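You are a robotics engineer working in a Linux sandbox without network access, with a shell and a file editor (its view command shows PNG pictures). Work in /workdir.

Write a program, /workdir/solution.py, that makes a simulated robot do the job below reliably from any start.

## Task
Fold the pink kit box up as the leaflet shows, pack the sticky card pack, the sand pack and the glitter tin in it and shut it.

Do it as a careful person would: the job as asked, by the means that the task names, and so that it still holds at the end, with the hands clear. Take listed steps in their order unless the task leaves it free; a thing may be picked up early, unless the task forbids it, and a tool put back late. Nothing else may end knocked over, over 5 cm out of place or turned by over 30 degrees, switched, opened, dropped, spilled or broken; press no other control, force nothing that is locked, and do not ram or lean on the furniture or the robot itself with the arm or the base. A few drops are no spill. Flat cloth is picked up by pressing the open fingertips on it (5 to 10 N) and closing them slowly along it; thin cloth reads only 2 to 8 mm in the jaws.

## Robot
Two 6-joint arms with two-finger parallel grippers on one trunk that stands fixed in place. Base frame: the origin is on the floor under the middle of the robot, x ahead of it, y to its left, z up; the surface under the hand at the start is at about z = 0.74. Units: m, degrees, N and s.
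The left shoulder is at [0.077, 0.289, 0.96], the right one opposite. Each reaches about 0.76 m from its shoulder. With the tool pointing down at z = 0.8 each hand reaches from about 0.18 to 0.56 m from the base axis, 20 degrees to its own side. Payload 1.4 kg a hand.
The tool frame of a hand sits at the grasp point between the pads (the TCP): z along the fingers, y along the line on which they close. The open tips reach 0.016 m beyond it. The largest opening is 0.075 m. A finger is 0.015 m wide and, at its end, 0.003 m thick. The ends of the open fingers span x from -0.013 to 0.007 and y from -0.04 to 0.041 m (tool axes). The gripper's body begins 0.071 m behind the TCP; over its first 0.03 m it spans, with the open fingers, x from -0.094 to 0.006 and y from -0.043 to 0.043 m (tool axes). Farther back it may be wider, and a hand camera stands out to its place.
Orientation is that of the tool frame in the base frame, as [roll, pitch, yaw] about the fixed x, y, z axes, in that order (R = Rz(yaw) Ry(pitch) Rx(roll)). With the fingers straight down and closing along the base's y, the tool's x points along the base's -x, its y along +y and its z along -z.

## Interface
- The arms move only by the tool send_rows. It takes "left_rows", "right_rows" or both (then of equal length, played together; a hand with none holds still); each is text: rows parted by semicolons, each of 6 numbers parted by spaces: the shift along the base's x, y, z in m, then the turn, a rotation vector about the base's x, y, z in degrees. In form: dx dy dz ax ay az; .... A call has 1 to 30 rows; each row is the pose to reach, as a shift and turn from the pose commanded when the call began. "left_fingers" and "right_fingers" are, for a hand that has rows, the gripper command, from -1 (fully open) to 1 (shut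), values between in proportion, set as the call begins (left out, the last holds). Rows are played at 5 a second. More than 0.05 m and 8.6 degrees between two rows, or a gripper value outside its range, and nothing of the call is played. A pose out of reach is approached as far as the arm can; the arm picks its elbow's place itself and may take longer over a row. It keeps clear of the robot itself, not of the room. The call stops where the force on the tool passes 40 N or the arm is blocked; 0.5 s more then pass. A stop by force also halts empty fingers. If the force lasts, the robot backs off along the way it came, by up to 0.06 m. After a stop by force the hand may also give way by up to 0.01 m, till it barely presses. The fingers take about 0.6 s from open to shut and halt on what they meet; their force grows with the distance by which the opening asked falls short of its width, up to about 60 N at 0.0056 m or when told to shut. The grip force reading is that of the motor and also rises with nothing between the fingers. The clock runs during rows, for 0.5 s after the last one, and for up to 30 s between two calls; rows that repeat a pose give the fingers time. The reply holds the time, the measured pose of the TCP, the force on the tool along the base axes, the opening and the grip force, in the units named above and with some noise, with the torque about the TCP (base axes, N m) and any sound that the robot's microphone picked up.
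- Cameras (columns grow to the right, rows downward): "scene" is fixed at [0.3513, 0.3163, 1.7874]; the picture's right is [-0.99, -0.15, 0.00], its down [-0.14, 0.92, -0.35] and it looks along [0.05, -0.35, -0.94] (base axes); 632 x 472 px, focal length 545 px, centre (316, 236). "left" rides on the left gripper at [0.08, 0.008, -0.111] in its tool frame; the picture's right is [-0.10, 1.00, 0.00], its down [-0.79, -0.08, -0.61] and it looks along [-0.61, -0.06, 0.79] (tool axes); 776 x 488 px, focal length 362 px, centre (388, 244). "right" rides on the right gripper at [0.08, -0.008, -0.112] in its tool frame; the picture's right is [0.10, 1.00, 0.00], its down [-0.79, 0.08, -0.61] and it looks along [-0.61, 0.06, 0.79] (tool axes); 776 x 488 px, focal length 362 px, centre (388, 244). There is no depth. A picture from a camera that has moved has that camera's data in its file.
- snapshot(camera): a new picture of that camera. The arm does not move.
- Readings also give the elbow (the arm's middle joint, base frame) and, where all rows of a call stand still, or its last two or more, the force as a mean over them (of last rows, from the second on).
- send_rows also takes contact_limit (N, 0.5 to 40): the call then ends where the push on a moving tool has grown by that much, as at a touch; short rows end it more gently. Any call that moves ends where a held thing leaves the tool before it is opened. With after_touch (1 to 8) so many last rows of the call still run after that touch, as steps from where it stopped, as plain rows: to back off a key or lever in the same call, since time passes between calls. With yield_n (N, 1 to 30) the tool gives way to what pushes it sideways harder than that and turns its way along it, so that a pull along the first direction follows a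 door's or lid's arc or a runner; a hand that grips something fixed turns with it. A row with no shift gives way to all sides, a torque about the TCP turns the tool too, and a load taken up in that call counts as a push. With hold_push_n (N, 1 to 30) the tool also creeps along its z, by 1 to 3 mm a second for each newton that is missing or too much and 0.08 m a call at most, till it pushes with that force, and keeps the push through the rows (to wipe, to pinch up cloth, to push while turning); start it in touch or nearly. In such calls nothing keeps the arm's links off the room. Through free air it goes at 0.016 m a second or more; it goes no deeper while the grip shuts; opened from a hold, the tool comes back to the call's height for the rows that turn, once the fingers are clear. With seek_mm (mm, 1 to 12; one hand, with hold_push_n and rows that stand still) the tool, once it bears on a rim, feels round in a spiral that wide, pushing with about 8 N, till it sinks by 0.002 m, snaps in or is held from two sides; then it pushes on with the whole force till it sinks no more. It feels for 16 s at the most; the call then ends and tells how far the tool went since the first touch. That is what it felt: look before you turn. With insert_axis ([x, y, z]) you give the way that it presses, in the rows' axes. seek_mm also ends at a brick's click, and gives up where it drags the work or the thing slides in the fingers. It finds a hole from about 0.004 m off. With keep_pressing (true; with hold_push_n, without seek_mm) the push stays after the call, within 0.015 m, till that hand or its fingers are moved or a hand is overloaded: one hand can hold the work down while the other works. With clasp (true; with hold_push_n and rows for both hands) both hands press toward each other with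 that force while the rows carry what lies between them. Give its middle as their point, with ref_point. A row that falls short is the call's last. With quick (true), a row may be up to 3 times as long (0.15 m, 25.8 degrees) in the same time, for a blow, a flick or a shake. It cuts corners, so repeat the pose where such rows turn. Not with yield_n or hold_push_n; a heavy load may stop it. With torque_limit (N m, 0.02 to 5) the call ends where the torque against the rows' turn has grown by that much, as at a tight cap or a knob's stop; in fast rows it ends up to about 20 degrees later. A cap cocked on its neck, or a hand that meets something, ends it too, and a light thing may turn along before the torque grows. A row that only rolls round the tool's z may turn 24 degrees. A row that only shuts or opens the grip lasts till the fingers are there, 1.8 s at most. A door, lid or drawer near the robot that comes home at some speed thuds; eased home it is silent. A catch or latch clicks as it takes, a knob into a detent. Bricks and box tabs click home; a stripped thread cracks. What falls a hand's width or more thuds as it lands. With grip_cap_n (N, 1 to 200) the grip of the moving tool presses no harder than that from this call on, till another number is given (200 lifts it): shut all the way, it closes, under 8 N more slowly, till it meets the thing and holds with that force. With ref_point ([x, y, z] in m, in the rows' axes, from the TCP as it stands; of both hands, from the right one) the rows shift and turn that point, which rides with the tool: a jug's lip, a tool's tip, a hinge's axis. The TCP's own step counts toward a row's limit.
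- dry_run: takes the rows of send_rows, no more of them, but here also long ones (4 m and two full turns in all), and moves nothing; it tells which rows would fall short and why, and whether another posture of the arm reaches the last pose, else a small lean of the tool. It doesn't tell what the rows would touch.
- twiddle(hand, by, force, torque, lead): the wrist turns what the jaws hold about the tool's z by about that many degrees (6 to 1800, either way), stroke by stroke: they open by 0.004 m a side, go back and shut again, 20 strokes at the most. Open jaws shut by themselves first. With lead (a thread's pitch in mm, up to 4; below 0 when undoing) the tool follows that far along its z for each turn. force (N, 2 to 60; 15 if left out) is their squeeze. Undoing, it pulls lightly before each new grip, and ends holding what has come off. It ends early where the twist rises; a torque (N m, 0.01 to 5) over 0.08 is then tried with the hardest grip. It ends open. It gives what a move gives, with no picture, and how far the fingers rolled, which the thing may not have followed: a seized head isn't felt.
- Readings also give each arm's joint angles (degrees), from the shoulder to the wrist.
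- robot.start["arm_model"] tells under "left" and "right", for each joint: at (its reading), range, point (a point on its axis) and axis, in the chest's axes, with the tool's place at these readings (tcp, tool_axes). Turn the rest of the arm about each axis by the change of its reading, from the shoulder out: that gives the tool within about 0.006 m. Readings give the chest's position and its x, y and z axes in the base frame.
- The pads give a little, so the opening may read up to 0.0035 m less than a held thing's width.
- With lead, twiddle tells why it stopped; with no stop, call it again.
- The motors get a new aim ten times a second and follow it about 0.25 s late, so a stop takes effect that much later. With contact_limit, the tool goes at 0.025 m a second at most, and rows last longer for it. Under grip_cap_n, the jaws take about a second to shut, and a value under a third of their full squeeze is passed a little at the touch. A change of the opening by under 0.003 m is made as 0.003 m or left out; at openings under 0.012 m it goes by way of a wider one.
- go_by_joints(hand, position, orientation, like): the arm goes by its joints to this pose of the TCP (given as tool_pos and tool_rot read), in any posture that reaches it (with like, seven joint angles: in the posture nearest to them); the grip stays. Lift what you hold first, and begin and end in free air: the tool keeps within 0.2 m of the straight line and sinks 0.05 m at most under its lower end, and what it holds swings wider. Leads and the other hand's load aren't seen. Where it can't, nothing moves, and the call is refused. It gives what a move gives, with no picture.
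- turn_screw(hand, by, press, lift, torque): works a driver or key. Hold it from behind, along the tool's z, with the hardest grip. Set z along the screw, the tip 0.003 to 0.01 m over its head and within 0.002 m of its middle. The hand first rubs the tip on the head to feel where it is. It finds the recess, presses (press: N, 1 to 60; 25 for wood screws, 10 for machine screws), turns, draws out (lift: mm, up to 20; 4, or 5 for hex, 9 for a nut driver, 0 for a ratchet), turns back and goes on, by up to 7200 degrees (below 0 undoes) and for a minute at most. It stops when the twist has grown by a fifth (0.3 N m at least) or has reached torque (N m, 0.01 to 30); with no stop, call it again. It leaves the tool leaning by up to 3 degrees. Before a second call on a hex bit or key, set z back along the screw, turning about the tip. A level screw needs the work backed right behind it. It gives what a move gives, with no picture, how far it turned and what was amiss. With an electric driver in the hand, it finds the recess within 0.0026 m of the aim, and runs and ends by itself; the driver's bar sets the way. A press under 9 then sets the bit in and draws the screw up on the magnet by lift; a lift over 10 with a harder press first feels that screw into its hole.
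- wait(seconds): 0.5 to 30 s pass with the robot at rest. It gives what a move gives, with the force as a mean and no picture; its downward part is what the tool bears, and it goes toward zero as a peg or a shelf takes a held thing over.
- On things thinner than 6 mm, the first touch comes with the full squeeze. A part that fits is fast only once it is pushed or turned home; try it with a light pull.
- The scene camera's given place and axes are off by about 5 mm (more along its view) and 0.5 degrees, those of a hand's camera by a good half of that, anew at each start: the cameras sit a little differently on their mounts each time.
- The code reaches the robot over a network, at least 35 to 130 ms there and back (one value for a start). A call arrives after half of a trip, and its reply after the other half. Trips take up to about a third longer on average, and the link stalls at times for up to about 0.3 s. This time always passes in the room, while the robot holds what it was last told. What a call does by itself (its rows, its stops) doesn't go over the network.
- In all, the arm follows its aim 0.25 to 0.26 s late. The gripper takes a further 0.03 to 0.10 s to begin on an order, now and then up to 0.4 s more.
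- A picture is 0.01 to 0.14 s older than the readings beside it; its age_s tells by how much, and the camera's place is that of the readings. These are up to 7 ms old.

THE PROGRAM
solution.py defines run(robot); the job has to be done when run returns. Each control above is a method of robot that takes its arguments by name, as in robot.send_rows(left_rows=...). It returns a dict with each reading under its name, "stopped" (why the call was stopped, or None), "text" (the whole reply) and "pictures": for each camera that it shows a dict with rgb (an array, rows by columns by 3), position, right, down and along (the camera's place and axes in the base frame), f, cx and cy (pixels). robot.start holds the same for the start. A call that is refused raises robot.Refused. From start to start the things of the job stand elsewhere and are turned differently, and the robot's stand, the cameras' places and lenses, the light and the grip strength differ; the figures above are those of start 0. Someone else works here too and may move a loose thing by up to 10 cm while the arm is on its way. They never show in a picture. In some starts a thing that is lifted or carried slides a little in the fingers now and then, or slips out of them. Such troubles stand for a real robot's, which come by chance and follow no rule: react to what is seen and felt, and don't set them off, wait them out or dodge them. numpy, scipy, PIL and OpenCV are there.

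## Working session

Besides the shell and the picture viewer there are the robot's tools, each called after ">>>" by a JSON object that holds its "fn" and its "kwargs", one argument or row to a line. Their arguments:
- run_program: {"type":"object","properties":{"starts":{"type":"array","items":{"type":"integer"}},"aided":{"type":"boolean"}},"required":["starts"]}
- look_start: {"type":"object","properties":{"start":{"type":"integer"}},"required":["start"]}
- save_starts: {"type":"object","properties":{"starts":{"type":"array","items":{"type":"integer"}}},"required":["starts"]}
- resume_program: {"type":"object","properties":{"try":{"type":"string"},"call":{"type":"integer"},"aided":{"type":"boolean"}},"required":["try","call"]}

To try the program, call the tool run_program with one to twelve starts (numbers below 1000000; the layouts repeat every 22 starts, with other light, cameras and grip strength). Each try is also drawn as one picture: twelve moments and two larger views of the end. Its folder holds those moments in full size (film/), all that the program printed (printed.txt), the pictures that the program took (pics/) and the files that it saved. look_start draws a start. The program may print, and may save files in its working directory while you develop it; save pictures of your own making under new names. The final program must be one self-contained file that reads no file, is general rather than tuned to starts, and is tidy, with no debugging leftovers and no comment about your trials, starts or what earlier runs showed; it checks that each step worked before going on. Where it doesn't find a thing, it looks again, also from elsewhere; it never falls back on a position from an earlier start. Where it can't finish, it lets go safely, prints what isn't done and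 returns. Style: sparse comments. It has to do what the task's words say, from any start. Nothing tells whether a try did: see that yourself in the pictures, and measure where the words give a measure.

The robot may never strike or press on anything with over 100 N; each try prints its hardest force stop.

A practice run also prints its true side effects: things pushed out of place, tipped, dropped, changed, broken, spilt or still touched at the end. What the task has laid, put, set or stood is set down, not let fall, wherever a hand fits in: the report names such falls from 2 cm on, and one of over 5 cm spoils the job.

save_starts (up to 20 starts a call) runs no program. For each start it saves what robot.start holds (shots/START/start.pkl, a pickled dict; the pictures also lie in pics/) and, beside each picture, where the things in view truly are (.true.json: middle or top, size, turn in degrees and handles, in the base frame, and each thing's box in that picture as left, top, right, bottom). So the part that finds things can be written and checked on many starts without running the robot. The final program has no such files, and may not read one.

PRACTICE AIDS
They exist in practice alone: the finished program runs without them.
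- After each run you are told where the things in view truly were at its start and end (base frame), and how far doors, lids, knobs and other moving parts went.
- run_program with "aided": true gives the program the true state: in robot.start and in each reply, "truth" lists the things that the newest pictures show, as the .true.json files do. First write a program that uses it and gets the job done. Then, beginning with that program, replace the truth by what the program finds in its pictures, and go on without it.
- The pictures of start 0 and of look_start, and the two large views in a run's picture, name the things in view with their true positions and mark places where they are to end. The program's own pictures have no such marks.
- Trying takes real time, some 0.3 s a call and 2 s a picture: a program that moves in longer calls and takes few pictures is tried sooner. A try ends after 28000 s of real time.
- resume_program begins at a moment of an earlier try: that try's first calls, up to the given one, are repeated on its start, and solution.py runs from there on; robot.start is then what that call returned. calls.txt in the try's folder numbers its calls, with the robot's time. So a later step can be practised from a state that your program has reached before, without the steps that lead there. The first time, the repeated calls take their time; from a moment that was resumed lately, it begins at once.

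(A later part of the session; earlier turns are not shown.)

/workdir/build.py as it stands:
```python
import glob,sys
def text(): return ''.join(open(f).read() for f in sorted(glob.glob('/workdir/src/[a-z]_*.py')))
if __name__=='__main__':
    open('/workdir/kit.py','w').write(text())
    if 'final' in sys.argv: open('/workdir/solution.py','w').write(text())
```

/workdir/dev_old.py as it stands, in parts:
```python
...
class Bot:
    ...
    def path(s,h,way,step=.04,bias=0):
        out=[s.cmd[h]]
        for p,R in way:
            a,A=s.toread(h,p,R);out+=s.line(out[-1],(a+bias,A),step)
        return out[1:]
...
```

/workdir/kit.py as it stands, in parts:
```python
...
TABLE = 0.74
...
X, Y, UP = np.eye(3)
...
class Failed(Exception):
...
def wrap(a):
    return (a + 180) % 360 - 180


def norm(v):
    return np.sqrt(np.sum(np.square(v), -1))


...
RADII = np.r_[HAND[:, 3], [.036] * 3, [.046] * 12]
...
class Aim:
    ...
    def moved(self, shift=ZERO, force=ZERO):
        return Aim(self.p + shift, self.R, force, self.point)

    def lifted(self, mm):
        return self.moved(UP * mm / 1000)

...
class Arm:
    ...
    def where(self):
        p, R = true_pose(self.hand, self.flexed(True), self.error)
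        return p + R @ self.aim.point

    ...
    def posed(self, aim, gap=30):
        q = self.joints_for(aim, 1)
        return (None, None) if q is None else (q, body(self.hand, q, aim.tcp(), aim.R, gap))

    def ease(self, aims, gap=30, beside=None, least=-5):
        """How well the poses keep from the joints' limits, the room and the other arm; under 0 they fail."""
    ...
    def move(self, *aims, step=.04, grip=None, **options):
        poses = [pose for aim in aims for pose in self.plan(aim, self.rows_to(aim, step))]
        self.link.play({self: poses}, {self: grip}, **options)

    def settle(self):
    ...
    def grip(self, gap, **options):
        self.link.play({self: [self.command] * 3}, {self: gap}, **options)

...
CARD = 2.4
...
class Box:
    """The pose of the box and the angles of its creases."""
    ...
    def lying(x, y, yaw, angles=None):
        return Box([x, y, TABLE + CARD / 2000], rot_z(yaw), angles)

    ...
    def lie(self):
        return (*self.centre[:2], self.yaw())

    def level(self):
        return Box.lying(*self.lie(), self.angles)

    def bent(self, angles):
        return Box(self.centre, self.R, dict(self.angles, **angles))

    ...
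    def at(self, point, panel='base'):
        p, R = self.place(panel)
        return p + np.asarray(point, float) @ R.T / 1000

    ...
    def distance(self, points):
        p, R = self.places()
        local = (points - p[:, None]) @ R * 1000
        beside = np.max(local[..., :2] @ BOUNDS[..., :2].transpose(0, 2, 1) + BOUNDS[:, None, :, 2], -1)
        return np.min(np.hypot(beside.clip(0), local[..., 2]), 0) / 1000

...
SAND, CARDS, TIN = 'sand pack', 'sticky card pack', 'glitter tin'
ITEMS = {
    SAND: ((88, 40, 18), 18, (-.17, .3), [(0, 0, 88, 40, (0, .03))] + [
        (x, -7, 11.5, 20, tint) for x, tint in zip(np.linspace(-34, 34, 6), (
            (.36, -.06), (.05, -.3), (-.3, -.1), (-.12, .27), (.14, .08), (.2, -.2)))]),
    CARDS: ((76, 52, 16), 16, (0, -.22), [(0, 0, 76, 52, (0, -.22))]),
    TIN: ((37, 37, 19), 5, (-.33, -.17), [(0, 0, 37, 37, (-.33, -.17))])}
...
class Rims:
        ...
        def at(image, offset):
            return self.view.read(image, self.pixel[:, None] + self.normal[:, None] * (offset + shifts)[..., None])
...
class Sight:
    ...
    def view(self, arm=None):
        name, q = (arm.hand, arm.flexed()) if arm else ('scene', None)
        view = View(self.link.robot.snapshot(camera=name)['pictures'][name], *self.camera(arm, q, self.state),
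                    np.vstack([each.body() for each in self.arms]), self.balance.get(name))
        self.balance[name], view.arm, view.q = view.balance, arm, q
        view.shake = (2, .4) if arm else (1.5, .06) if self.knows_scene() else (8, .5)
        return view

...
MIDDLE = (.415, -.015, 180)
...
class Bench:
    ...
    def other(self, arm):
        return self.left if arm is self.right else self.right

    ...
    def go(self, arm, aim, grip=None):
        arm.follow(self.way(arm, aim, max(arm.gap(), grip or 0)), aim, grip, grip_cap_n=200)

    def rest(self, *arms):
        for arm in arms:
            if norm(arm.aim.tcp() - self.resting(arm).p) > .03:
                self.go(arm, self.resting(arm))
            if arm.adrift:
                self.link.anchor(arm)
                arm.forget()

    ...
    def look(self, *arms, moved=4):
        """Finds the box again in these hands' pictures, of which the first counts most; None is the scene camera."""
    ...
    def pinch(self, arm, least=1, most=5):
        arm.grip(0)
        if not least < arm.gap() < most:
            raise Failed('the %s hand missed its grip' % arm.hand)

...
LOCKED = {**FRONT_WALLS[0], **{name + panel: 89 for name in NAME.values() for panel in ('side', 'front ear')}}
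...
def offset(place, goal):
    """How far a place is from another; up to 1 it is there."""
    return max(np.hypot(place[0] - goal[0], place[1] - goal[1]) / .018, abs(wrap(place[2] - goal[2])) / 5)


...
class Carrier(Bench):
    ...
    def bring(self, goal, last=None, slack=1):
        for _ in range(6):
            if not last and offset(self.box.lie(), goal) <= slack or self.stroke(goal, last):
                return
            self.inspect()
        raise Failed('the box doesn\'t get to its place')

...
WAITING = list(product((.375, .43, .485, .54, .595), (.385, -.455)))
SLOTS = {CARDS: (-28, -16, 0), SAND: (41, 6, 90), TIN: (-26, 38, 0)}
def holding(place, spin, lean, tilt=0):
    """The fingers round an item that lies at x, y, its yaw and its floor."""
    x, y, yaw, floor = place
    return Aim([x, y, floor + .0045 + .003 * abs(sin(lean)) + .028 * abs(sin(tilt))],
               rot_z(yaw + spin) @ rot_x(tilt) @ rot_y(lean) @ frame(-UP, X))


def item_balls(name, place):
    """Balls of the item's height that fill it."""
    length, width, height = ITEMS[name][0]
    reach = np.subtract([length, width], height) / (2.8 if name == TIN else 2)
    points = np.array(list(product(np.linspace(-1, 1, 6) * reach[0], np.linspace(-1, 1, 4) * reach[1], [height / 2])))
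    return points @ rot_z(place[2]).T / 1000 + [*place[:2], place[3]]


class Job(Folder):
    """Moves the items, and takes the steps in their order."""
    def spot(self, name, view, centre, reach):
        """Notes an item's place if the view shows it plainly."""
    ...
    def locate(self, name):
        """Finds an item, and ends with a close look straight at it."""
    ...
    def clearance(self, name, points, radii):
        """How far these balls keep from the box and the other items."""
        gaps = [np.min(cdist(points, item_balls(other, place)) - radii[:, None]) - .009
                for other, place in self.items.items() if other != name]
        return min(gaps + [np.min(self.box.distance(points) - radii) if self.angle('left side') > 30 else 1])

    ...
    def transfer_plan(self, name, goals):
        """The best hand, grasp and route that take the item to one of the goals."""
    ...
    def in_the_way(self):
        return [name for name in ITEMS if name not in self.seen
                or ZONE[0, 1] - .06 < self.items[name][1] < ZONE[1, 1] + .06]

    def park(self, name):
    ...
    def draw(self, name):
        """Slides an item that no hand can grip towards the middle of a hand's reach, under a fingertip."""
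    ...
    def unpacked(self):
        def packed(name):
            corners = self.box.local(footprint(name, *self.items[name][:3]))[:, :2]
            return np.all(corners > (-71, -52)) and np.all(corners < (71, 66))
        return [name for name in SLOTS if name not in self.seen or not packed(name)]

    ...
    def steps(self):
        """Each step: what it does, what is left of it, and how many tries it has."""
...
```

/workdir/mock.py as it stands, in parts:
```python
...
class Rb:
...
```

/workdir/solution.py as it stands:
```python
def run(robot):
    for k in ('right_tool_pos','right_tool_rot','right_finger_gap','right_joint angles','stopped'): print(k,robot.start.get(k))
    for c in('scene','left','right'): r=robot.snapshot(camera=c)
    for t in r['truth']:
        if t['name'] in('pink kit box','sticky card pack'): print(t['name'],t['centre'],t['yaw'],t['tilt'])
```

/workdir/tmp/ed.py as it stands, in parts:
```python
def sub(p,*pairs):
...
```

```bash
cd /workdir && cat src/e_sight.py; cat tmp/ed.py; grep -n "ITEMS =" -A6 src/*.py
```

```text
FIXED = np.full(6 + len(CREASES), .001)


def share(box, views):
    shown, matched = agreement(box, views)
    return matched.sum() / max(shown.sum(), 25)


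def misfit(box, view):
    """How many spots of a view are pink beside the box, or aren't on it."""
    rows, columns = np.mgrid[3:view.pink.shape[0]:7, 3:view.pink.shape[1]:7].reshape(2, -1)
    covered = np.isfinite(box.hit(view.position, view.rays(np.c_[columns, rows]))).any(0)
    return view.free[rows, columns] @ np.where(covered, view.pink[rows, columns] < .25, view.pink[rows, columns] > .75)


def merit(box, views):
    shown, matched = agreement(box, views)
    return np.sum(matched - .6 * shown) - .4 * sum(misfit(box, view) for view in views)


def search_lid(box, views):
    """The back wall, the lid and its flap as they best explain where the views are pink."""
    options = [box.bent({'back wall': wall, 'lid': lid, 'lid flap': flap})
               for wall, lid, flap in product(range(2, 91, 11), range(2, 91, 11), (0, 35, 70))]
    return min(options, key=lambda option: sum(misfit(option, view) for view in views))


def doubtful(box, views, creases, least):
    """Whether the views bear out less than this part of what hangs on the creases."""
    panels = MOVES[:, [CREASES.index(crease) for crease in creases]].any(1)
    shown, matched = [each[panels].sum() for each in agreement(box, views)]
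    return shown >= 8 and matched < least * shown


class Sight:
    """Takes the pictures, and learns from views of the flat blank how the arms and the cameras truly stand."""

    def __init__(self, link, arms):
        self.link, self.arms, self.balance, self.evidence = link, arms, {}, Counter()
        scene = link.robot.start['pictures']['scene']
        self.scene = np.array(scene['position']), np.transpose([scene[axis] for axis in ('right', 'down', 'along')])
        # Both arms' errors, the scene camera's shift and turn, and the blank's pose.
        self.state = np.r_[ERROR_MEAN, ERROR_MEAN, np.zeros(9)]
        self.spread = np.diag(np.r_[ERROR_SD, ERROR_SD, 4, 4, 7, .4, .4, .4, 1, 1, 1] ** 2)

    def error(self, arm, state):
        return state[26 * self.arms.index(arm):][:26]

    def camera(self, arm, q, state):
        if arm is None:
            return self.scene[0] + state[52:55] / 1000, turn(state[55:58]) @ self.scene[1]
        return camera_pose(arm.hand, q, self.error(arm, state))

    def blank(self, state):
        return Box.lying(*state[58:60] / 1000, state[60])

    def view(self, arm=None):
        name, q = (arm.hand, arm.flexed()) if arm else ('scene', None)
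        view = View(self.link.robot.snapshot(camera=name)['pictures'][name], *self.camera(arm, q, self.state),
                    np.vstack([each.body() for each in self.arms]), self.balance.get(name))
        self.balance[name], view.arm, view.q = view.balance, arm, q
        view.shake = (2, .4) if arm else (1.5, .06) if self.knows_scene() else (8, .5)
        return view

    def knows_scene(self):
        return self.evidence[None] > 100

    def slopes(self, residual, state):
        miss = residual(state)
        return miss, np.transpose([(miss - residual(state + step)) * 100 for step in np.eye(len(state)) / 100])

    def update(self, residual, noise):
        state = self.state
        for _ in range(3):
            miss, J = self.slopes(residual, state)
            miss = miss + J @ (state - self.state)
            weight = np.linalg.inv(J @ self.spread @ J.T + noise)
            gain = self.spread @ J.T @ weight
            state = self.state + gain @ miss
        if miss @ weight @ miss > 60:
            return False
        self.state, self.spread = state, self.spread - gain @ J @ self.spread
        for arm in self.arms:
            arm.error = self.error(arm, state)
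            arm.aim = Aim(*true_pose(arm.hand, arm.wanted, arm.error), point=ZERO)
        return True

    def place_blank(self, box):
        self.state[58:] = *box.centre[:2] * 1000, box.yaw()
        self.spread[58:], self.spread[:, 58:] = 0, 0
        self.spread[58:, 58:] = np.diag([900, 900, 50])

    def learn(self, view):
        """Learns from where a view shows the blank; tells whether it did show it about there."""
        blank = self.blank(self.state)

        def residual(state):
            now, (position, axes) = self.blank(state), self.camera(view.arm, view.q, state)
            return np.r_[(now.at(blank.local(view.position)) - position) * 1000,
                         turn_of(now.R @ blank.R.T @ view.axes @ axes.T)]
        view.position, view.axes = view.given = self.camera(view.arm, view.q, self.state)
        J = self.slopes(residual, self.state)[1]
        sd = np.sqrt(np.diag(J @ self.spread @ J.T)).clip(max=[12] * 3 + [3] * 3) + np.repeat([4, .8], 3)
        if view.arm and sd[3:].max() > 2.2:
            seen = search_box(view, blank, .06, blank.yaw() + np.arange(-12, 13, 3))
            view.given = blank.at(seen.local(view.position)), blank.R @ seen.R.T @ view.axes
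        information = fit_box(blank, [view], FIXED, [sd], 10)[2][-6:, -6:]
        noise = np.linalg.inv(information + np.diag((3 * sd) ** -2)) + np.diag(np.repeat([.4, .1], 3) ** 2)
        if share(blank, [view]) < .6 or not self.update(residual, noise):
            return False
        self.evidence[view.arm] += agreement(blank, [view])[1].sum()
        return True

    def learn_mount(self, arm, views):
        """Learns from the open fingers' tips how the camera sits on the hand."""
        def tips(state):
            at, axes = camera_mount(arm.hand, self.error(arm, state))
            points = (np.array([[.0048, -.0399, .0149], [.0048, .0399, .0149]]) - at) @ axes
            return points[:, :2] / points[:, 2:] * views[0].f + views[0].middle
        seen = finger_tips(views, tips(self.state))
        self.update(lambda state: (seen - tips(state)).ravel(), np.eye(4) * .7)

    @staticmethod
    def find(guess, views, otherwise, fast, moved):
        """The box as the views show it, or None. Creases that aren't fast may stand in one of the other ways."""
        def fit(box, changed, moved):
            sd = [.01 if crease in fast else 10 if crease in changed else
                  4 if crease == 'back wall' and box.angles[crease] > 10 else 1.5 for crease in CREASES]
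            shakes = [np.array([.7, .7, 2, .3, .3, .12]) if view.arm and view is views[0] else np.repeat(view.shake, 3)
                      for view in views]
            return fit_box(box, views, np.r_[moved, moved, .3, .4, .4, moved / 2, sd], shakes)[0]

        def better(*boxes):
            return max(boxes, key=lambda each: merit(each, views))
        changed = set().union(*otherwise)
        box = fit(guess, changed, moved)
        if share(box, views) < .6 and not all(view.arm for view in views):
            for view in views:
                view.position, view.axes = view.given
            found = [fit(search_box(view, guess, .16, guess.yaw() + np.arange(-60, 61, 5)), changed, 6) for view in views]
            box = fit(better(box, *found), changed, 2)
        if 'lid' in changed and not all(view.arm for view in views):
            box = better(box, fit(search_lid(box, views), changed, 2))
        for crease in CREASES:
            if crease in changed - fast and doubtful(box, views, [crease], .85):
                box = better(box, fit(search_crease(box, views, crease, guess.angles[crease] + np.arange(-21, 13, 3)), (), 2))
        for angles in otherwise:
            if doubtful(box, views, angles, .8 if len(angles) > 1 else .65):
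                box = better(box, fit(box.bent(angles), angles, 2))
        for crease in CREASES:
            least = .65 if crease in changed else .45 if box.angles[crease] < 60 else .3
            if crease not in fast and doubtful(box, views, [crease], least):
                angles = np.arange(-15, 131, 3)
                if all(view.arm for view in views):
                    likely = [guess.angles[crease], *(each[crease] for each in otherwise if crease in each)]
                    angles = np.arange(min(likely) - 21, max(likely) + 22, 3)
                other = fit(search_crease(box, views, crease, angles), (), 2)
                if merit(other, views) > merit(box, views) + 3 and not doubtful(other, views, [crease], .65):
                    box = other
        return box.level() if share(box, views) > .55 else None
def sub(p,*pairs):
    p='/workdir/src/'+p+('' if p.endswith('.py') else '.py') if '/' not in p else p
    s=open(p).read()
    for a,b in zip(pairs[::2],pairs[1::2]):
        if isinstance(a,tuple): i=s.index(a[0]);k=s.index(a[1],i) if a[1] else len(s);s=s[:i]+b+s[k:]
        else:
            assert s.count(a)==1,(p,a,s.count(a));s=s.replace(a,b)
    open(p,'w').write(s)
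src/c_eye.py:6:ITEMS = {
src/c_eye.py-7-    SAND: ((88, 40, 18), 18, (-.17, .3), [(0, 0, 88, 40, (0, .03))] + [
src/c_eye.py-8-        (x, -7, 11.5, 20, tint) for x, tint in zip(np.linspace(-34, 34, 6), (
src/c_eye.py-9-            (.36, -.06), (.05, -.3), (-.3, -.1), (-.12, .27), (.14, .08), (.2, -.2)))]),
src/c_eye.py-10-    CARDS: ((76, 52, 16), 16, (0, -.22), [(0, 0, 76, 52, (0, -.22))]),
src/c_eye.py-11-    TIN: ((37, 37, 19), 5, (-.33, -.17), [(0, 0, 37, 37, (-.33, -.17))])}
src/c_eye.py-12-
```

```bash
cd /workdir && python3 build.py && cat > tmp/rt2.py <<'E'
import sys;sys.path.insert(0,'/workdir')
from mock import *
rng=np.random.default_rng(int(sys.argv[1]))
for k in range(int(sys.argv[2])):
    A={**LOCKED,'left back ear':90,'right back ear':90,'back wall':rng.uniform(20,30),'lid':rng.uniform(0,6),'left lid wing':87,'right lid wing':87,'lid flap':rng.uniform(55,75)}
    j=Job(Rb(107));j.box=Box.lying(.41+rng.normal()*.006,-.018+rng.normal()*.006,180+rng.normal()*2,A)
    name=CARDS if k%3<2 else SAND
    j.items={name:(rng.choice([.377,.43,.485]),-.455 if k%4<3 else .385,-102+rng.normal()*5 if k%2 else rng.uniform(-180,180),TABLE),TIN:(.589,.387,0,TABLE)}
    x,y,yaw=SLOTS[name];t=time.time()
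    plan=j.transfer_plan(name,[(0,(*j.box.at((x,y,0))[:2],j.box.yaw()+yaw,TABLE+CARD/1000))])
    if plan is None: print('NONE',name,np.array(j.items[name]),time.time()-t);continue
    arm,grasp,tilt,goal,route=plan
    worst=[]
    for a,b in zip(route,route[1:]):
        w=1
        for s in np.linspace(0,1,9):
            r=a+(b-a)*s;q,p=arm.posed(holding(r,*grasp),ITEMS[name][0][1])
            w=min(w,(j.box.distance(p)-RADII).min(),j.box.distance(item_balls(name,r)).min()-.009)
        worst.append(w*1000)
    print(name[:4],np.array(j.items[name][:3]),arm.hand,grasp,'%.1fs'%(time.time()-t),'xmin %.2f'%route[:,0].min(),'min %.0f'%min(worst),' '.join('%d:%d'%(round((r[3]-TABLE)*100),min(99,w)) for r,w in zip(route,worst)))
E
python3 tmp/rt2.py 0 14
```

```text
stic [ 0.43 -0.46 82.62] right (180, 12) 0.8s xmin 0.43 min 10 3:99 3:93 3:75 3:57 3:40 3:26 3:26 10:24 14:22 14:22 14:22 14:22 14:22 14:22 14:16 10:16 10:22 10:29 10:16 6:16 6:16 6:18 6:9 3:9
stic [   0.43   -0.46 -108.23] right (0, 12) 0.8s xmin 0.43 min 9 3:97 3:86 3:76 3:59 3:41 3:26 3:24 6:14 10:12 10:11 10:10 10:10 10:9 10:8 6:15 6:21 6:18 6:16 6:15 6:15 6:15 6:15 6:15 6:15 6:15
sand [ 0.38 -0.46 61.42] right (180, 0) 0.8s xmin 0.27 min 9 3:98 3:78 3:58 3:39 3:21 3:21 6:22 6:20 10:10 10:10 10:9 10:10 10:19 10:27 6:27 3:27 3:19 3:15 6:17 6:16 6:16 6:16 6:18
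stic [   0.38    0.39 -100.9 ] left (0, 12) 0.4s xmin 0.38 min 13 3:99 3:99 3:99 3:99 3:99 3:99 3:94 3:80 3:74 3:74 3:74 3:73 3:55 3:38 3:28 6:18 6:13 6:13 6:13 6:13 6:14
stic [  0.43  -0.46 140.22] right (0, 12) 0.6s xmin 0.43 min 10 3:99 3:83 3:66 3:49 3:34 3:20 3:20 10:22 14:19 14:19 14:19 14:19 14:19 14:18 10:18 10:14 6:14 6:16 6:16 6:16 6:10 3:10
sand [   0.43   -0.46 -100.68] right (0, 0) 0.7s xmin 0.38 min 14 3:99 3:86 3:64 3:43 3:37 6:26 6:26 10:20 14:14 14:14 14:14 14:14 14:14 14:17 10:22 10:18 6:17 6:17 6:17 6:17
stic [  0.38  -0.46 135.53] right (0, 12) 0.7s xmin 0.28 min 9 3:99 3:92 3:76 3:60 3:52 3:38 3:25 3:23 6:20 10:14 10:11 10:9 10:8 10:10 10:18 10:29 10:30 10:25 10:25 10:29 10:15 6:15 6:15 6:21 3:24 3:10
stic [   0.38    0.39 -105.31] left (0, 12) 0.4s xmin 0.38 min 13 3:99 3:99 3:99 3:99 3:99 3:99 3:90 3:77 3:75 3:75 3:75 3:69 3:52 3:35 3:26 6:16 6:13 6:13 6:13 6:13 6:15
sand [  0.48  -0.46 159.16] right (0, 0) 0.7s xmin 0.37 min 17 3:99 3:91 3:80 3:70 3:61 3:48 3:37 3:34 10:35 14:31 14:30 14:30 14:30 14:30 14:30 14:23 10:25 10:38 10:22 6:22 6:19 6:18 6:17 6:17 6:18
stic [  0.38  -0.46 -92.89] right (180, 12) 0.8s xmin 0.27 min 3 3:69 3:53 3:38 3:24 3:15 3:11 3:12 3:15 3:22 3:2 10:13 10:11 10:13 10:13 10:18 10:19 6:19 3:19 3:14 6:12 6:13 6:12 6:15 6:15 6:15 6:16 6:23 3:23 3:10
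stic [  0.38  -0.46 -30.72] right (180, 12) 0.7s xmin 0.38 min 10 3:99 3:97 3:88 3:79 3:71 3:55 3:39 3:32 10:30 18:45 18:45 18:45 18:45 18:45 18:30 10:30 10:18 6:16 6:16 6:16 6:23 6:10
sand [  0.48   0.39 -93.55] left (180, 0) 0.5s xmin 0.37 min 14 3:99 3:99 3:99 3:99 3:99 3:99 3:79 3:75 3:70 3:59 3:36 3:24 6:15 6:14 6:14 6:14 6:14 6:17
stic [  0.43  -0.46 116.05] right (0, 12) 0.7s xmin 0.43 min 10 3:80 3:64 3:49 3:36 3:24 3:16 3:12 3:12 14:32 14:32 14:32 14:32 14:32 14:33 14:28 10:14 6:14 6:16 6:16 6:16 6:16 6:10 3:10
stic [  0.48  -0.46 -97.63] right (0, 12) 0.9s xmin 0.44 min 8 3:95 3:86 3:74 3:65 3:52 3:41 3:30 3:17 3:11 3:7 3:9 3:9 3:10 3:17 6:18 6:21 6:23 3:20 6:15 6:15 6:15 6:15 6:15 6:15 6:15 6:15
```

```bash
cd /workdir && cat > tmp/e103.py <<'E'
import sys;sys.path.insert(0,'/workdir/tmp')
from ed import sub
sub('h_pack',
"SLOTS = {CARDS: (-28, -16, 0), SAND: (41, 6, 90), TIN: (-26, 38, 0)}\n",
"""SLOTS = {CARDS: (-28, -16, 0), SAND: (41, 6, 90), TIN: (-26, 38, 0)}
SPARE_PLACES = [(.46, .11, 195), (.37, .11, 165), (.49, -.09, 180)]
""",
("    def item_route(","    def transfer_plan("),
'''    def lowest(self, name, arm, grasp, place):
        """The least height at which the held item has room at a place, and all the way up from there."""
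        points = arm.posed(holding([*place[:3], TABLE + .03], *grasp), ITEMS[name][0][1])[1]
        if points is None:
            return np.inf
        points, lift = np.vstack([points, item_balls(name, [*place[:3], TABLE + .03])]), .2
        while lift > 0 and (gap := self.clearance(name, points + UP * lift, np.r_[RADII, [.009] * 24]) - .02) > .003:
            lift -= gap
        return TABLE + .03 + max(lift, 0)

    def item_route(self, name, arm, grasp, start, goal):
        """Places that carry the item to its goal by a short and low way, or None."""
        found = (-np.inf, None)
        vias = [(start + goal)[:2] / 2] + [self.box.at((x, y, 0))[:2] for x, y in product((160, -160), (30, 120))]
        for via, pace in product(vias, (1, .4, 2.5)):
            legs = np.cumsum([0, norm(via - start[:2]), norm(goal[:2] - via)])
            if -40 * legs[2] - 3 < found[0]:
                continue
            t = np.linspace(0, 1, int(legs[2] / .025 + abs(goal[2] - start[2]) / 20) + 3)
            places = np.transpose([*(np.interp(t * legs[2], legs, each) for each in zip(start, via, goal)),
                                   start[2] + (goal[2] - start[2]) * t ** pace])
            least = np.array([self.lowest(name, arm, grasp, place) for place in places])
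            least = np.max([np.r_[least[1:], 0], least, np.r_[0, least[:-1]]], 0)
            route = np.c_[places, np.minimum(np.maximum.accumulate(least), np.maximum.accumulate(least[::-1])[::-1])]
            worth = -40 * legs[2] - 100 * (least.max() - TABLE) - (pace != 1)
            if worth > found[0] and arm.ease([holding(place, *grasp) for place in route], ITEMS[name][0][1], least=0) > 0:
                found = worth, route
        return found[1]

''',
"            route = self.item_route(name, arm, grasp, goal)[1]\n",
"            route = self.item_route(name, arm, grasp, np.array(place), goal)\n",
("    def transfer(self","    def in_the_way("),
'''    def pick_up(self, name, arm, grasp, tilt, above):
        """Grips the item after a last look at it; gives its place."""
        width, place = ITEMS[name][0][1], np.array(self.items[name])
        self.rest(self.other(arm))
        self.go(arm, holding(above, *grasp, tilt).lifted(15), min(75, width + 24))
        arm.settle()
        shown = self.spot(name, self.sight.view(arm), place[:2], .12)
        self.seen.discard(name)
        if shown:
            now = np.array(self.items[name])
            now[2] = place[2] + (name != TIN) * wrap(2 * (now[2] - place[2])) / 2
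            if norm((now - place)[:2]) > .02 or abs(now[2] - place[2]) > 12:
                raise Failed('the %s has been moved' % name)
            place = now
        elif place[3] == TABLE:
            raise Failed('the %s has gone from its place' % name)
        pick = holding(place, *grasp, tilt)
        arm.move(pick.lifted(26), grip=min(75, width + 18))
        arm.settle()
        arm.move(pick, step=.012)
        arm.grip(0, grip_cap_n=14)
        self.pinch(arm, width - 6, width + 5)
        return place

    def box_stays(self, arm):
        before = self.box.lie()
        with suppress(Failed):
            self.look(None, arm, moved=8)
        return offset(self.box.lie(), before) < .6

    def transfer(self, name, arm, grasp, tilt, goal, route):
        """Takes an item to its goal; back to where it lay, if the way is blocked or the box has been moved."""
        place = self.pick_up(name, arm, grasp, tilt, route[0])
        pick, put = holding(place, *grasp, tilt), holding(goal, *grasp)
        try:
            arm.move(pick.lifted(15), *[holding(each, *grasp) for each in route], step=.03, holding=True)
            arm.settle()
            if goal[3] > TABLE and not self.box_stays(arm):
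                raise Failed('the box has been moved')
        except Slipped:
            self.items[name] = (*arm.where()[:2], goal[2], goal[3])
            raise
        except Failed:
            back = route[np.argmin(norm(route[:, :2] - arm.where()[:2]))::-1]
            free = self.item_route(name, arm, grasp, back[0], place)
            arm.move(*[holding(each, *grasp) for each in (back if free is None else free)], pick.lifted(15), step=.03)
            arm.move(pick, step=.005)
            raise
        self.items[name] = tuple(goal)
        arm.move(put.lifted(8), step=.015, holding=True)
        arm.settle()
        arm.move(put.lifted(-1), step=.004)
        arm.grip(ITEMS[name][0][1] + 7, grip_cap_n=200)
        arm.move(put.lifted(60))

''',
("    def park(self","    def draw("),
'''    def parking_plan(self, name):
        here, others = self.items[name][:2], [place[:2] for other, place in self.items.items() if other != name]
        return self.transfer_plan(name, [
            (-10 * norm(np.subtract(at, here)) - 25 * at[0], (*at, None, TABLE)) for at in WAITING
            if at[1] * here[1] > -.02 and all(norm(np.subtract(at, each)) > .1 for each in others)])

    def packing_plan(self, name):
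        x, y, yaw = SLOTS[name]
        return self.transfer_plan(name, [
            (0, (*self.box.at((x, y, 0))[:2], None if name == TIN else self.box.yaw() + yaw, TABLE + CARD / 1000))])

''',
("        if name in self.in_the_way():\n            self.park(name)","    def unpacked"),
'''        if name not in self.in_the_way():
            return
        if plan := self.parking_plan(name):
            self.transfer(name, *plan)
        else:
            self.draw(name)

''',
("    def pack(self","    def steps("),
'''    def uncover(self, name):
        """Takes the box away from an item that it may hide or hem in."""
        at = np.array([[*self.items[name][:2], TABLE]])
        self.seen.discard(name)
        self.bring(max((place for place in SPARE_PLACES if offset(self.box.lie(), place) > 2),
                       key=lambda place: Box.lying(*place).distance(at)[0]))

    def pack(self):
        astray = [name for name in self.unpacked() if name in self.in_the_way()]
        name = (astray or self.unpacked())[0]
        if not astray:
            self.bring(MIDDLE)
        if not self.locate(name):
            self.uncover(name)
        elif name in self.unpacked():
            if plan := self.packing_plan(name) or self.parking_plan(name):
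                self.transfer(name, *plan)
            elif np.min(self.box.level().bent({'back wall': 0}).distance(item_balls(name, self.items[name]))) < .06:
                self.uncover(name)
            else:
                self.draw(name)

''',
'''"""Finds an item, and ends with a close look straight at it."""''','''"""Looks for an item, and ends with a close look straight at it; tells whether it was found."""''',
'''                        return
        raise Failed('the %s isn\\'t seen' % name)
''','''                        return True
        print('The %s isn\\'t seen.' % name)
        return False
''',
'''        self.locate(name)
        if name not in self.in_the_way():
            return
''','''        if not self.locate(name) or name not in self.in_the_way():
            return
''',
"self.box.level().bent({'back wall': 0})","Box.lying(*self.box.lie())")
E
cp -r src old/src_101; python3 tmp/e103.py && python3 build.py && python3 tmp/rt2.py 0 14
```

```text
stic [ 0.43 -0.46 82.62] right (180, 12) 1.1s xmin 0.43 min 20 3:99 3:93 3:75 3:57 3:40 3:39 6:36 13:27 14:20 14:20 14:21 14:21 14:22 14:22 14:29 13:27 11:27 10:27 9:25 7:21 7:20 7:21 6:21 6:21
stic [   0.43   -0.46 -108.23] right (0, 12) 1.1s xmin 0.43 min 20 3:98 3:87 3:75 3:57 3:40 3:39 6:37 13:28 14:20 14:20 15:22 15:22 15:21 14:22 14:30 13:29 11:29 9:29 8:20 7:20 7:21 6:21 6:21
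sand [ 0.38 -0.46 61.42] right (180, 0) 0.9s xmin 0.37 min 20 3:97 3:75 3:54 3:37 4:34 5:35 11:32 13:23 13:22 13:22 13:20 13:19 13:20 13:29 12:29 11:29 9:29 8:22 7:20 6:20
stic [   0.38    0.39 -100.9 ] left (0, 12) 0.4s xmin 0.38 min 20 3:99 3:99 3:99 3:99 3:99 3:99 3:94 3:80 3:74 3:74 3:74 3:73 3:55 3:39 5:32 7:23 7:20 7:19 7:19 7:20 7:21
stic [  0.43  -0.46 140.22] right (0, 12) 0.9s xmin 0.43 min 20 3:99 3:83 3:66 3:49 3:35 3:32 5:32 13:26 14:20 14:20 14:20 14:20 14:20 14:30 13:26 11:26 10:28 9:28 7:20 7:20 7:21 6:21
sand [   0.43   -0.46 -100.68] right (0, 0) 1.0s xmin 0.38 min 20 3:99 3:86 3:64 3:43 3:33 6:33 8:38 14:26 15:20 15:20 15:19 15:19 15:19 15:24 14:24 10:24 9:25 8:22 7:20 6:20
stic [  0.38  -0.46 135.53] right (0, 12) 1.0s xmin 0.38 min 20 3:99 3:97 3:82 3:68 3:55 3:44 3:38 11:33 14:22 14:19 14:20 14:20 14:20 14:23 14:33 9:31 8:23 7:21 7:21 7:21 7:23 6:21
stic [   0.38    0.39 -105.31] left (0, 12) 0.3s xmin 0.38 min 20 3:99 3:99 3:99 3:99 3:99 3:99 3:90 3:77 3:75 3:75 3:75 3:69 3:52 3:37 5:31 7:23 7:20 7:19 7:19 7:19 7:21
sand [  0.48  -0.46 159.16] right (0, 0) 1.0s xmin 0.37 min 20 3:99 3:91 3:80 3:70 3:61 3:48 3:41 6:39 11:32 13:21 13:19 13:19 13:19 13:19 13:20 13:25 12:27 8:27 8:27 7:27 6:22 6:20 6:19 6:19 6:20
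stic [  0.38  -0.46 -92.89] right (180, 12) 1.1s xmin 0.38 min 20 3:69 3:53 3:39 3:31 4:24 4:20 4:19 4:21 12:24 13:20 13:20 13:19 13:19 13:19 13:20 13:29 12:23 8:23 7:25 7:19 7:20 7:20 7:20 7:21 6:21
stic [  0.38  -0.46 -30.72] right (180, 12) 1.0s xmin 0.38 min 20 3:99 3:97 3:88 3:79 3:71 3:55 3:43 6:39 14:29 15:20 15:20 15:20 15:20 15:20 15:32 14:28 9:25 7:20 7:20 7:20 7:22 6:21
sand [  0.48   0.39 -93.55] left (180, 0) 0.4s xmin 0.37 min 20 3:99 3:99 3:99 3:99 3:99 3:99 3:79 3:75 3:70 3:59 3:41 6:29 7:20 7:20 7:20 7:19 7:19 7:22
stic [  0.43  -0.46 116.05] right (0, 12) 1.0s xmin 0.43 min 20 3:80 3:64 3:49 3:36 3:28 3:22 4:22 12:30 13:20 13:19 13:19 13:19 13:20 13:21 13:31 11:27 9:25 8:25 7:20 7:19 7:20 7:21 6:21
stic [  0.48  -0.46 -97.63] right (0, 12) 1.1s xmin 0.44 min 20 3:95 3:86 3:76 3:64 3:48 3:33 6:34 11:31 13:21 13:20 13:19 13:19 13:19 13:19 13:24 13:31 11:30 10:30 9:31 8:21 7:21 7:21 7:22 7:22
```

```bash
cd /workdir && grep -l "left the tool" runs/*/out.txt runs/*/printed.txt 2>/dev/null | tail -30; grep -h "FAILED Slipped" runs/*/out.txt | cut -c1-220 | tail -20; cat runs/101*/printed.txt | sort | uniq -c; cat runs/101*/printed.txt | wc -l
```

```text
runs/090_start31/out.txt
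runs/090_start34/out.txt
runs/090_start37/out.txt
runs/090_start41/out.txt
runs/090_start50/out.txt
runs/091_start51/out.txt
runs/094_start45/out.txt
runs/094_start46/out.txt
runs/094_start47/out.txt
runs/094_start48/out.txt
runs/094_start49/out.txt
runs/094_start54/out.txt
runs/094_start55/out.txt
runs/094_start57/out.txt
runs/094_start58/out.txt
runs/094_start62/out.txt
runs/094_start64/out.txt
runs/095_start61/out.txt
runs/095_start64/out.txt
runs/095_start66/out.txt
runs/095_start69/out.txt
runs/095_start70/out.txt
runs/095_start72/out.txt
runs/095_start73/out.txt
runs/095_start76/out.txt
runs/095_start77/out.txt
runs/095_start83/out.txt
runs/095_start87/out.txt
runs/094_start47/printed.txt
runs/095_start64/printed.txt
      1 Not done: pack the items, shut the lid, press the lid home
      1 Stopped: the step doesn't succeed
     11 The box is folded, packed and shut.
      1 Trouble: the glitter tin has been moved
      1 Trouble: the sand pack has been moved
      1 Trouble: the sticky card pack has been moved
     13 Trouble: the sticky card pack isn't seen
29
```

```bash
cd /workdir && (python3 mock.py '[0,1,2,3,4,5,6,7,8,9,10]' > tmp/m1.txt 2>&1 &) ; python3 mock.py '[11,12,13,14,15,16,17,18,19,20,21]' > tmp/m2.txt 2>&1; sleep 20; cat tmp/m1.txt tmp/m2.txt | sed -E 's/ (l|r)-?[01]\([^)]*\)[0-9]+//g; s/ lever\([^)]*\)//g' | cut -c1-250
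```

```text
0 [  0.51  -0.08 -17.  ] [] [367, 2234] 39s sa:l(0, 0) st:r(180, 0) gl:l(180, 0) fold_sides 18s st:r(180, 12) sa:l(0, 0) gl:l(210, 24)
1 [  0.42  -0.04 -92.  ] [] [359, 2164] 24s sa:l(0, 24) st:r(180, 0) gl:l(180, 0) st:r(180, 12) sa:l(0, 0) gl:l(180, 24)
2 [  0.46   0.06 -57.  ] [] [365, 2198] 35s sa:l(0, -12) st:r(180, 12) gl:l(0, 0) fold_sides 15s st:r(180, 12) sa:l(0, 0) gl:l(240, 24)
3 [   0.34   -0.06 -117.  ] [] [364, 2197] 36s st:r(0, 0) gl:l(0, 24) DRAG(35 -2 -117) fold_sides 17s st:r(0, 12) sa:l(0, 0) gl:l(0, 24)
4 [  0.51  -0.07 -25.  ] [] [367, 2243] 40s sa:l(0, 24) st:r(0, 0) gl:l(0, 0) fold_sides 20s st:r(0, 12) sa:l(0, 0) gl:l(210, 24)
5 [  0.47   0.08 131.  ] [] [359, 2227] 22s sa:l(0, 0) st:r(0, 12) gl:l(180, 0) st:r(0, 12) sa:l(0, 0) gl:l(30, 24)
6 [  0.47  -0.12 -41.  ] [] [371, 2237] 40s sa:l(180, 24) st:r(0, 0) gl:l(0, 0) fold_sides 18s st:r(0, 12) sa:l(180, 0) gl:l(30, 24)
7 [  0.51  -0.12 -10.  ] [] [375, 2275] 45s sa:l(0, 0) st:r(180, 0) gl:l(0, 24) DRAG(43 -6 -56) fold_sides 8s fold_sides 18s st:r(180, 12) sa:l(0, 0) gl:l(330, 24)
8 [  0.43   0.01 -87.  ] [] [359, 2220] 25s sa:l(0, 24) st:r(180, 36) gl:l(30, 0) st:r(180, 12) sa:l(0, 0) gl:l(240, 24)
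11 [ 0.4  -0.17 69.  ] [] [367, 2247] 27s sa:l(0, 12) st:r(0, 0) gl:l(0, 0) DRAG(46 -12 69) st:r(180, 12) sa:l(0, 0) gl:l(270, 24)
12 [   0.45   -0.12 -113.  ] [] [359, 2243] 24s sa:l(0, 0) st:r(180, 0) gl:l(120, -12) st:r(180, 12) sa:l(0, 0) gl:l(90, 24)
13 [ 0.4  -0.12 29.  ] [] [369, 2252] 31s sa:l(0, 12) st:r(0, 0) gl:l(0, 0) DRAG(44 -11 60) st:r(0, 12) sa:l(0, 0) gl:l(30, 24)
14 [   0.48    0.01 -132.  ] [] [348, 2112] 16s sa:l(180, 0) st:r(0, 0) st:r(0, 12) sa:l(180, 0) gl:l(0, 24)
15 [ 0.5   0.07 99.  ] [] [348, 2102] 21s st:r(0, 12) gl:l(0, 0) st:r(0, 12) sa:l(180, 0) gl:l(30, 24)
16 [  0.35   0.   -87.  ] [] [359, 2190] 23s sa:l(0, -12) st:r(180, -12) gl:l(0, 0) st:r(180, 12) sa:l(0, 0) gl:l(240, 24)
17 [  0.48  -0.17 -11.  ] [] [364, 2262] 47s sa:l(0, 0) gl:l(120, 0) DRAG(42 -8 -57) fold_sides 8s fold_sides 18s st:r(0, 12) sa:l(180, 0) gl:l(150, 24)
18 [  0.36  -0.02 -93.  ] [] [359, 2183] 21s sa:l(180, 0) st:r(0, 0) gl:l(90, 36) st:r(180, 12) sa:l(180, 0) gl:l(90, 24)
19 [  0.38  -0.   -74.  ] [] [359, 2208] 24s sa:l(0, 0) st:r(0, 0) gl:l(60, 0) st:r(0, 12) sa:l(0, 0) gl:l(240, 24)
20 [  0.42  -0.01 107.  ] [] [365, 2244] 29s sa:l(0, 0) st:r(180, 0) gl:l(120, 0) DRAG(44 -5 107) st:r(180, 12) sa:l(180, 0) gl:l(120, 24)
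21 [  0.31  -0.12 -78.  ] [] [365, 2229] 23s sa:l(180, 0) st:r(180, 0) gl:l(180, 0) DRAG(36 -10 -78) st:r(180, 12) sa:l(180, 0) gl:l(60, 24)
```

```bash
cd /workdir && tail -3 tmp/m1.txt | cut -c1-100; grep -h "left the tool" runs/094_start47/printed.txt runs/095_start64/printed.txt | cut -c1-200; grep -h "left the tool" runs/09[45]*/out.txt | sed -E 's/^#[0-9]+ //; s/ [LR] e.*STOP/ STOP/; s/:[0-9]+//; s/row [0-9]+//' | cut -c1-110 | sort | uniq -c | sort -rn | head -20; grep -B6 -A6 "FAILED.*left the tool" runs/095_start64/out.txt | cut -c1-220
```

```text
6 [  0.47  -0.12 -41.  ] [] [371, 2237] 40s sa:l(180, 24) st:r(0, 0) gl:l(0, 0) lever(l -1 -1 0) r-1
7 [  0.51  -0.12 -10.  ] [] [375, 2275] 45s sa:l(0, 0) st:r(180, 0) gl:l(0, 24) DRAG(43 -6 -56) fold
8 [  0.43   0.01 -87.  ] [] [359, 2220] 25s sa:l(0, 24) st:r(180, 36) gl:l(30, 0) lever(r 1 -1 0) r1
Trouble: stopped in row 11 (left hand): the held thing left the tool; the commanded pose is now the measured one
Trouble: stopped in row 26 (right hand): the held thing left the tool; the commanded pose is now the measured one
     39 roll_in>fold_front STOP  (left hand): the held thing left the tool
      1 transfer>pack STOP  (right hand): the held thing left the tool
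      1 transfer>pack STOP  (left hand): the held thing left the tool
      1 !!! FAILED  stopped in  (right hand): the held thing left the tool; the commanded pose is now the measured one
      1 !!! FAILED  stopped in  (left hand): the held thing left the tool; the commanded pose is now the measured one 
!!! FAILED  the sticky card pack has been moved pack:2171>transfer:2100
#618 look slr 0.96 moved[0 0] -0.1 err[-1 0] 0  
=== #619 pack  t=890 real=1202 [418 -17 179]
#623 spot scp right [326 -436 94 740] err [3 0] 0 
#627 spot scp right [326 -437 94 740] err [3 -1] 0 
#634 transfer:2111>pack R e[108 89 13] F[5 13 302] g34.2 q[36 25 109 41 100 79] miss[ -0.8 -28.3  40.9  -5.2   4.   41.8] scp=[286 -125 748 -61 0] STOP row 26 (right hand): the held thing left the tool
!!! FAILED  stopped in row 26 (right hand): the held thing left the tool; the commanded pose is now the measured one pack:2171>transfer:2111>move:369>play:449
#640 look slr 0.97 moved[0 0] 0.2 err[-1 0] 1  
=== #641 pack  t=923 real=1234 [418 -17 180]
#647 spot scp right [283 -122 119 740] err [0 -1] 0 
#652 spot scp left [283 -121 119 740] err [0 1] 0 
#659 transfer:2111>pack L e[3 -3 1] F[-1 1 2] g51.6 scp=[445 -3 774 -1 10]
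#660 settle:381>transfer L e[-1 2 -1] F[-1 0 -5] g51.6 scp=[449 -5 772 0 10]
```

```bash
cd /workdir && grep -B6 -A14 "FAILED.*left the tool" runs/094_start47/out.txt | cut -c1-220; grep -c "=== .* pack" runs/09[0-5]*/out.txt | awk -F: '{s+=$2; n+=($2>0)} END {print s,n}'; grep -h "transfer" runs/09[0-5]*/out.txt | grep -E "(scp|sp|gt)=" | grep -E " [0-9]{2}\]" | sed -E 's/ [LR] e\[.*g/ g/' | head -40 | cut -c1-150; ls runs/095_start64 | grep -v pkl
```

```text
#550 grip:383>release R e[-1 0 -1] F[5 0 10] g24.1 lf=69
#559 look slr 0.99 moved[-4 2] -0.6 err[0 3] -1  
=== #560 pack  t=830 real=1207 [413 -16 179]
#564 spot sp left [355 355 105 740] err [2 -2] 0 
#568 spot sp left [355 356 105 740] err [2 -1] 0 
#575 transfer:2092>pack L e[29 -208 -71] F[33 190 719] g19.1 q[30 33 107 40 89 -56] miss[-18.6 -22.1  48.8 -25.6  -0.4 -11. ] sp=[365 242 749 98 0] STOP row 11 (left hand): the held thing left the tool
!!! FAILED  stopped in row 11 (left hand): the held thing left the tool; the commanded pose is now the measured one pack:2152>transfer:2092>move:368>play:448
#584 look slr 0.98 moved[0 -1] 0.2 err[-1 2] -1  
=== #585 pack  t=861 real=1238 [413 -16 179]
#589 spot sp left [360 239 98 740] err [0 -1] 0 
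#593 spot sp left [361 239 98 740] err [1 -1] 0 
#597 spot sp left [361 238 98 740] err [1 -2] 0 
#604 transfer:2092>pack L e[0 2 -1] F[0 0 4] g39.6 sp=[381 -21 813 90 1]
#606 settle:380>transfer L e[0 0 0] F[0 0 -4] g39.6 sp=[380 -18 812 90 1]
#607 transfer:2097>pack L e[1 -1 0] F[0 0 2] g39.6 sp=[379 -18 761 89 0]
#610 transfer:2099>pack L e[0 1 2] F[0 -1 -8] g39.6 sp=[380 -19 753 90 0]
#611 grip:383>transfer L e[1 0 -2] F[0 0 1] g47.5 bw=23
#616 look slr 0.98 moved[1 0] 0.0 err[-1 2] -1  
#617 go:1260>peer L e[1 -2 -2] F[-1 2 18] g74.9
#620 spot sp left [374 -24 90 742] err [0 -2] 0 
#624 look slr 0.98 moved[1 0] 0.1 err[0 3] -1  
96 29
#113 transfer:2062>park g51.4 scp=[371 -456 778 -45 1]
#583 transfer:2069>pack g39.5 sp=[376 -22 752 90 0]
#613 transfer:2062>pack g51.4 q[39 39 87 44 99 49] miss[ -0.1 -14.9  19.9  -3.8   1.    9.8] scp=[397 -32 811 -9 1]
#648 transfer:2062>pack g51.1 q[38 28 104 38 99 73] miss[ -0.8 -23.7  33.4  -5.    3.3  30.9] scp=[368 -63 811 148 0]
#649 transfer:2062>pack g51.1 scp=[443 0 778 179 0]
#598 transfer:2062>pack g51.4 q[36 40 86 45 97 45] miss[ -0.2 -14.3  18.8  -3.5   0.8   6.8] scp=[404 -39 811 -8 0]
#583 transfer:2069>pack g51.2 scp=[435 -1 752 179 0]
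#591 transfer:2062>pack g39.4 sp=[381 -26 813 91 0]
#593 settle:380>transfer g39.4 sp=[381 -23 809 90 1]
#627 transfer:2062>pack g51.2 q[37 32 101 36 90 3] miss[  0.2 -23.2  42.  -21.4  -6.1 -31.4] scp=[363 -68 810 -148 1]
#644 transfer:2062>pack g51.1 q[38 38 88 42 98 53] miss[ -0.  -12.2  22.   -8.4   1.5  12.6] scp=[401 -31 812 167 1]
#613 transfer:2099>pack g51.3 scp=[438 1 752 1 0]
#673 transfer:2092>pack gt=[445 -55 783 110 1]
#643 transfer:2092>pack g51.1 scp=[441 -13 779 178 0]
#646 settle:380>transfer g51.1 scp=[438 -5 773 180 1]
#539 transfer:2092>pack g39.5 q[14 55 68 53 90 32] miss[-36.6  -0.8   2.7  -1.5   0.6  71.7] sp=[492 171 778 18 0]
#92 transfer:2092>park g39.0 sp=[379 387 778 -41 1]
#134 transfer:2092>park g51.0 scp=[379 -458 779 123 1]
#630 transfer:2092>pack g51.0 q[37 36 87 50 99 53] miss[ -0.3 -20.4  24.7  -1.3   2.   16.2] scp=[387 -44 833 162 0]
#615 transfer:2092>pack g51.4 q[35 49 75 49 94 31] miss[-2.5 -5.9  7.7 -2.8 -1.5 -8.1] scp=[426 -31 796 5 0]
#657 transfer:2092>pack g51.2 q[34 60 57 57 89 28] miss[-1.7 -4.1  8.7 -4.5 -0.5 -4.8] scp=[444 -30 779 -177 0]
#659 settle:380>transfer g51.2 scp=[441 -11 776 179 1]
#580 transfer:2092>pack g51.2 q[37 28 97 44 90 9] miss[ -0.1 -27.1  38.4 -13.7  -5.4 -29.1] scp=[363 -63 846 -150 2]
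#584 transfer:2097>pack g51.5 scp=[442 0 762 -179 11]
#585 settle:380>transfer g51.5 scp=[442 0 760 -180 14]
#621 transfer:2092>pack g51.1 q[34 44 78 45 95 24] miss[ -3.2  -9.4  10.1  -2.2  -2.7 -12.3] scp=[437 -43 812 -171 1]
#661 transfer:2092>pack g51.2 q[36 40 86 43 97 46] miss[ -0.4 -16.6  23.2  -6.1   0.9   9.1] scp=[409 -39 812 -10 1]
#598 transfer:2111>pack g51.4 scp=[447 -5 780 180 0]
#601 transfer:2116>pack g51.1 scp=[447 -6 760 179 0]
#122 transfer:2111>park g51.2 scp=[374 -461 779 -86 0]
#634 transfer:2111>pack g left the tool
#659 transfer:2111>pack g51.6 scp=[445 -3 774 -1 10]
#660 settle:381>transfer g51.6 scp=[449 -5 772 0 10]
#662 transfer:2116>pack g51.6 scp=[446 -3 755 -1 10]
#619 transfer:2111>pack g51.2 q[37 34 97 37 92 15] miss[  0.1 -18.5  33.2 -17.1  -4.7 -25. ] scp=[379 -53 812 26 0]
#617 transfer:2111>pack g51.2 q[37 42 82 45 94 35] miss[ -0.3 -11.8  21.6 -10.3  -0.2  -0.9] scp=[411 -26 811 -179 1]
#618 transfer:2111>pack g51.2 scp=[446 4 810 -179 1]
#621 transfer:2116>pack g51.2 scp=[443 2 759 -179 0]
#654 transfer:2111>pack gt=[445 -53 782 110 1]
#115 transfer:2111>park g39.3 sp=[376 382 777 174 1]
calls.txt
film
film.png
out.txt
pics
printed.txt
solution.py
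```

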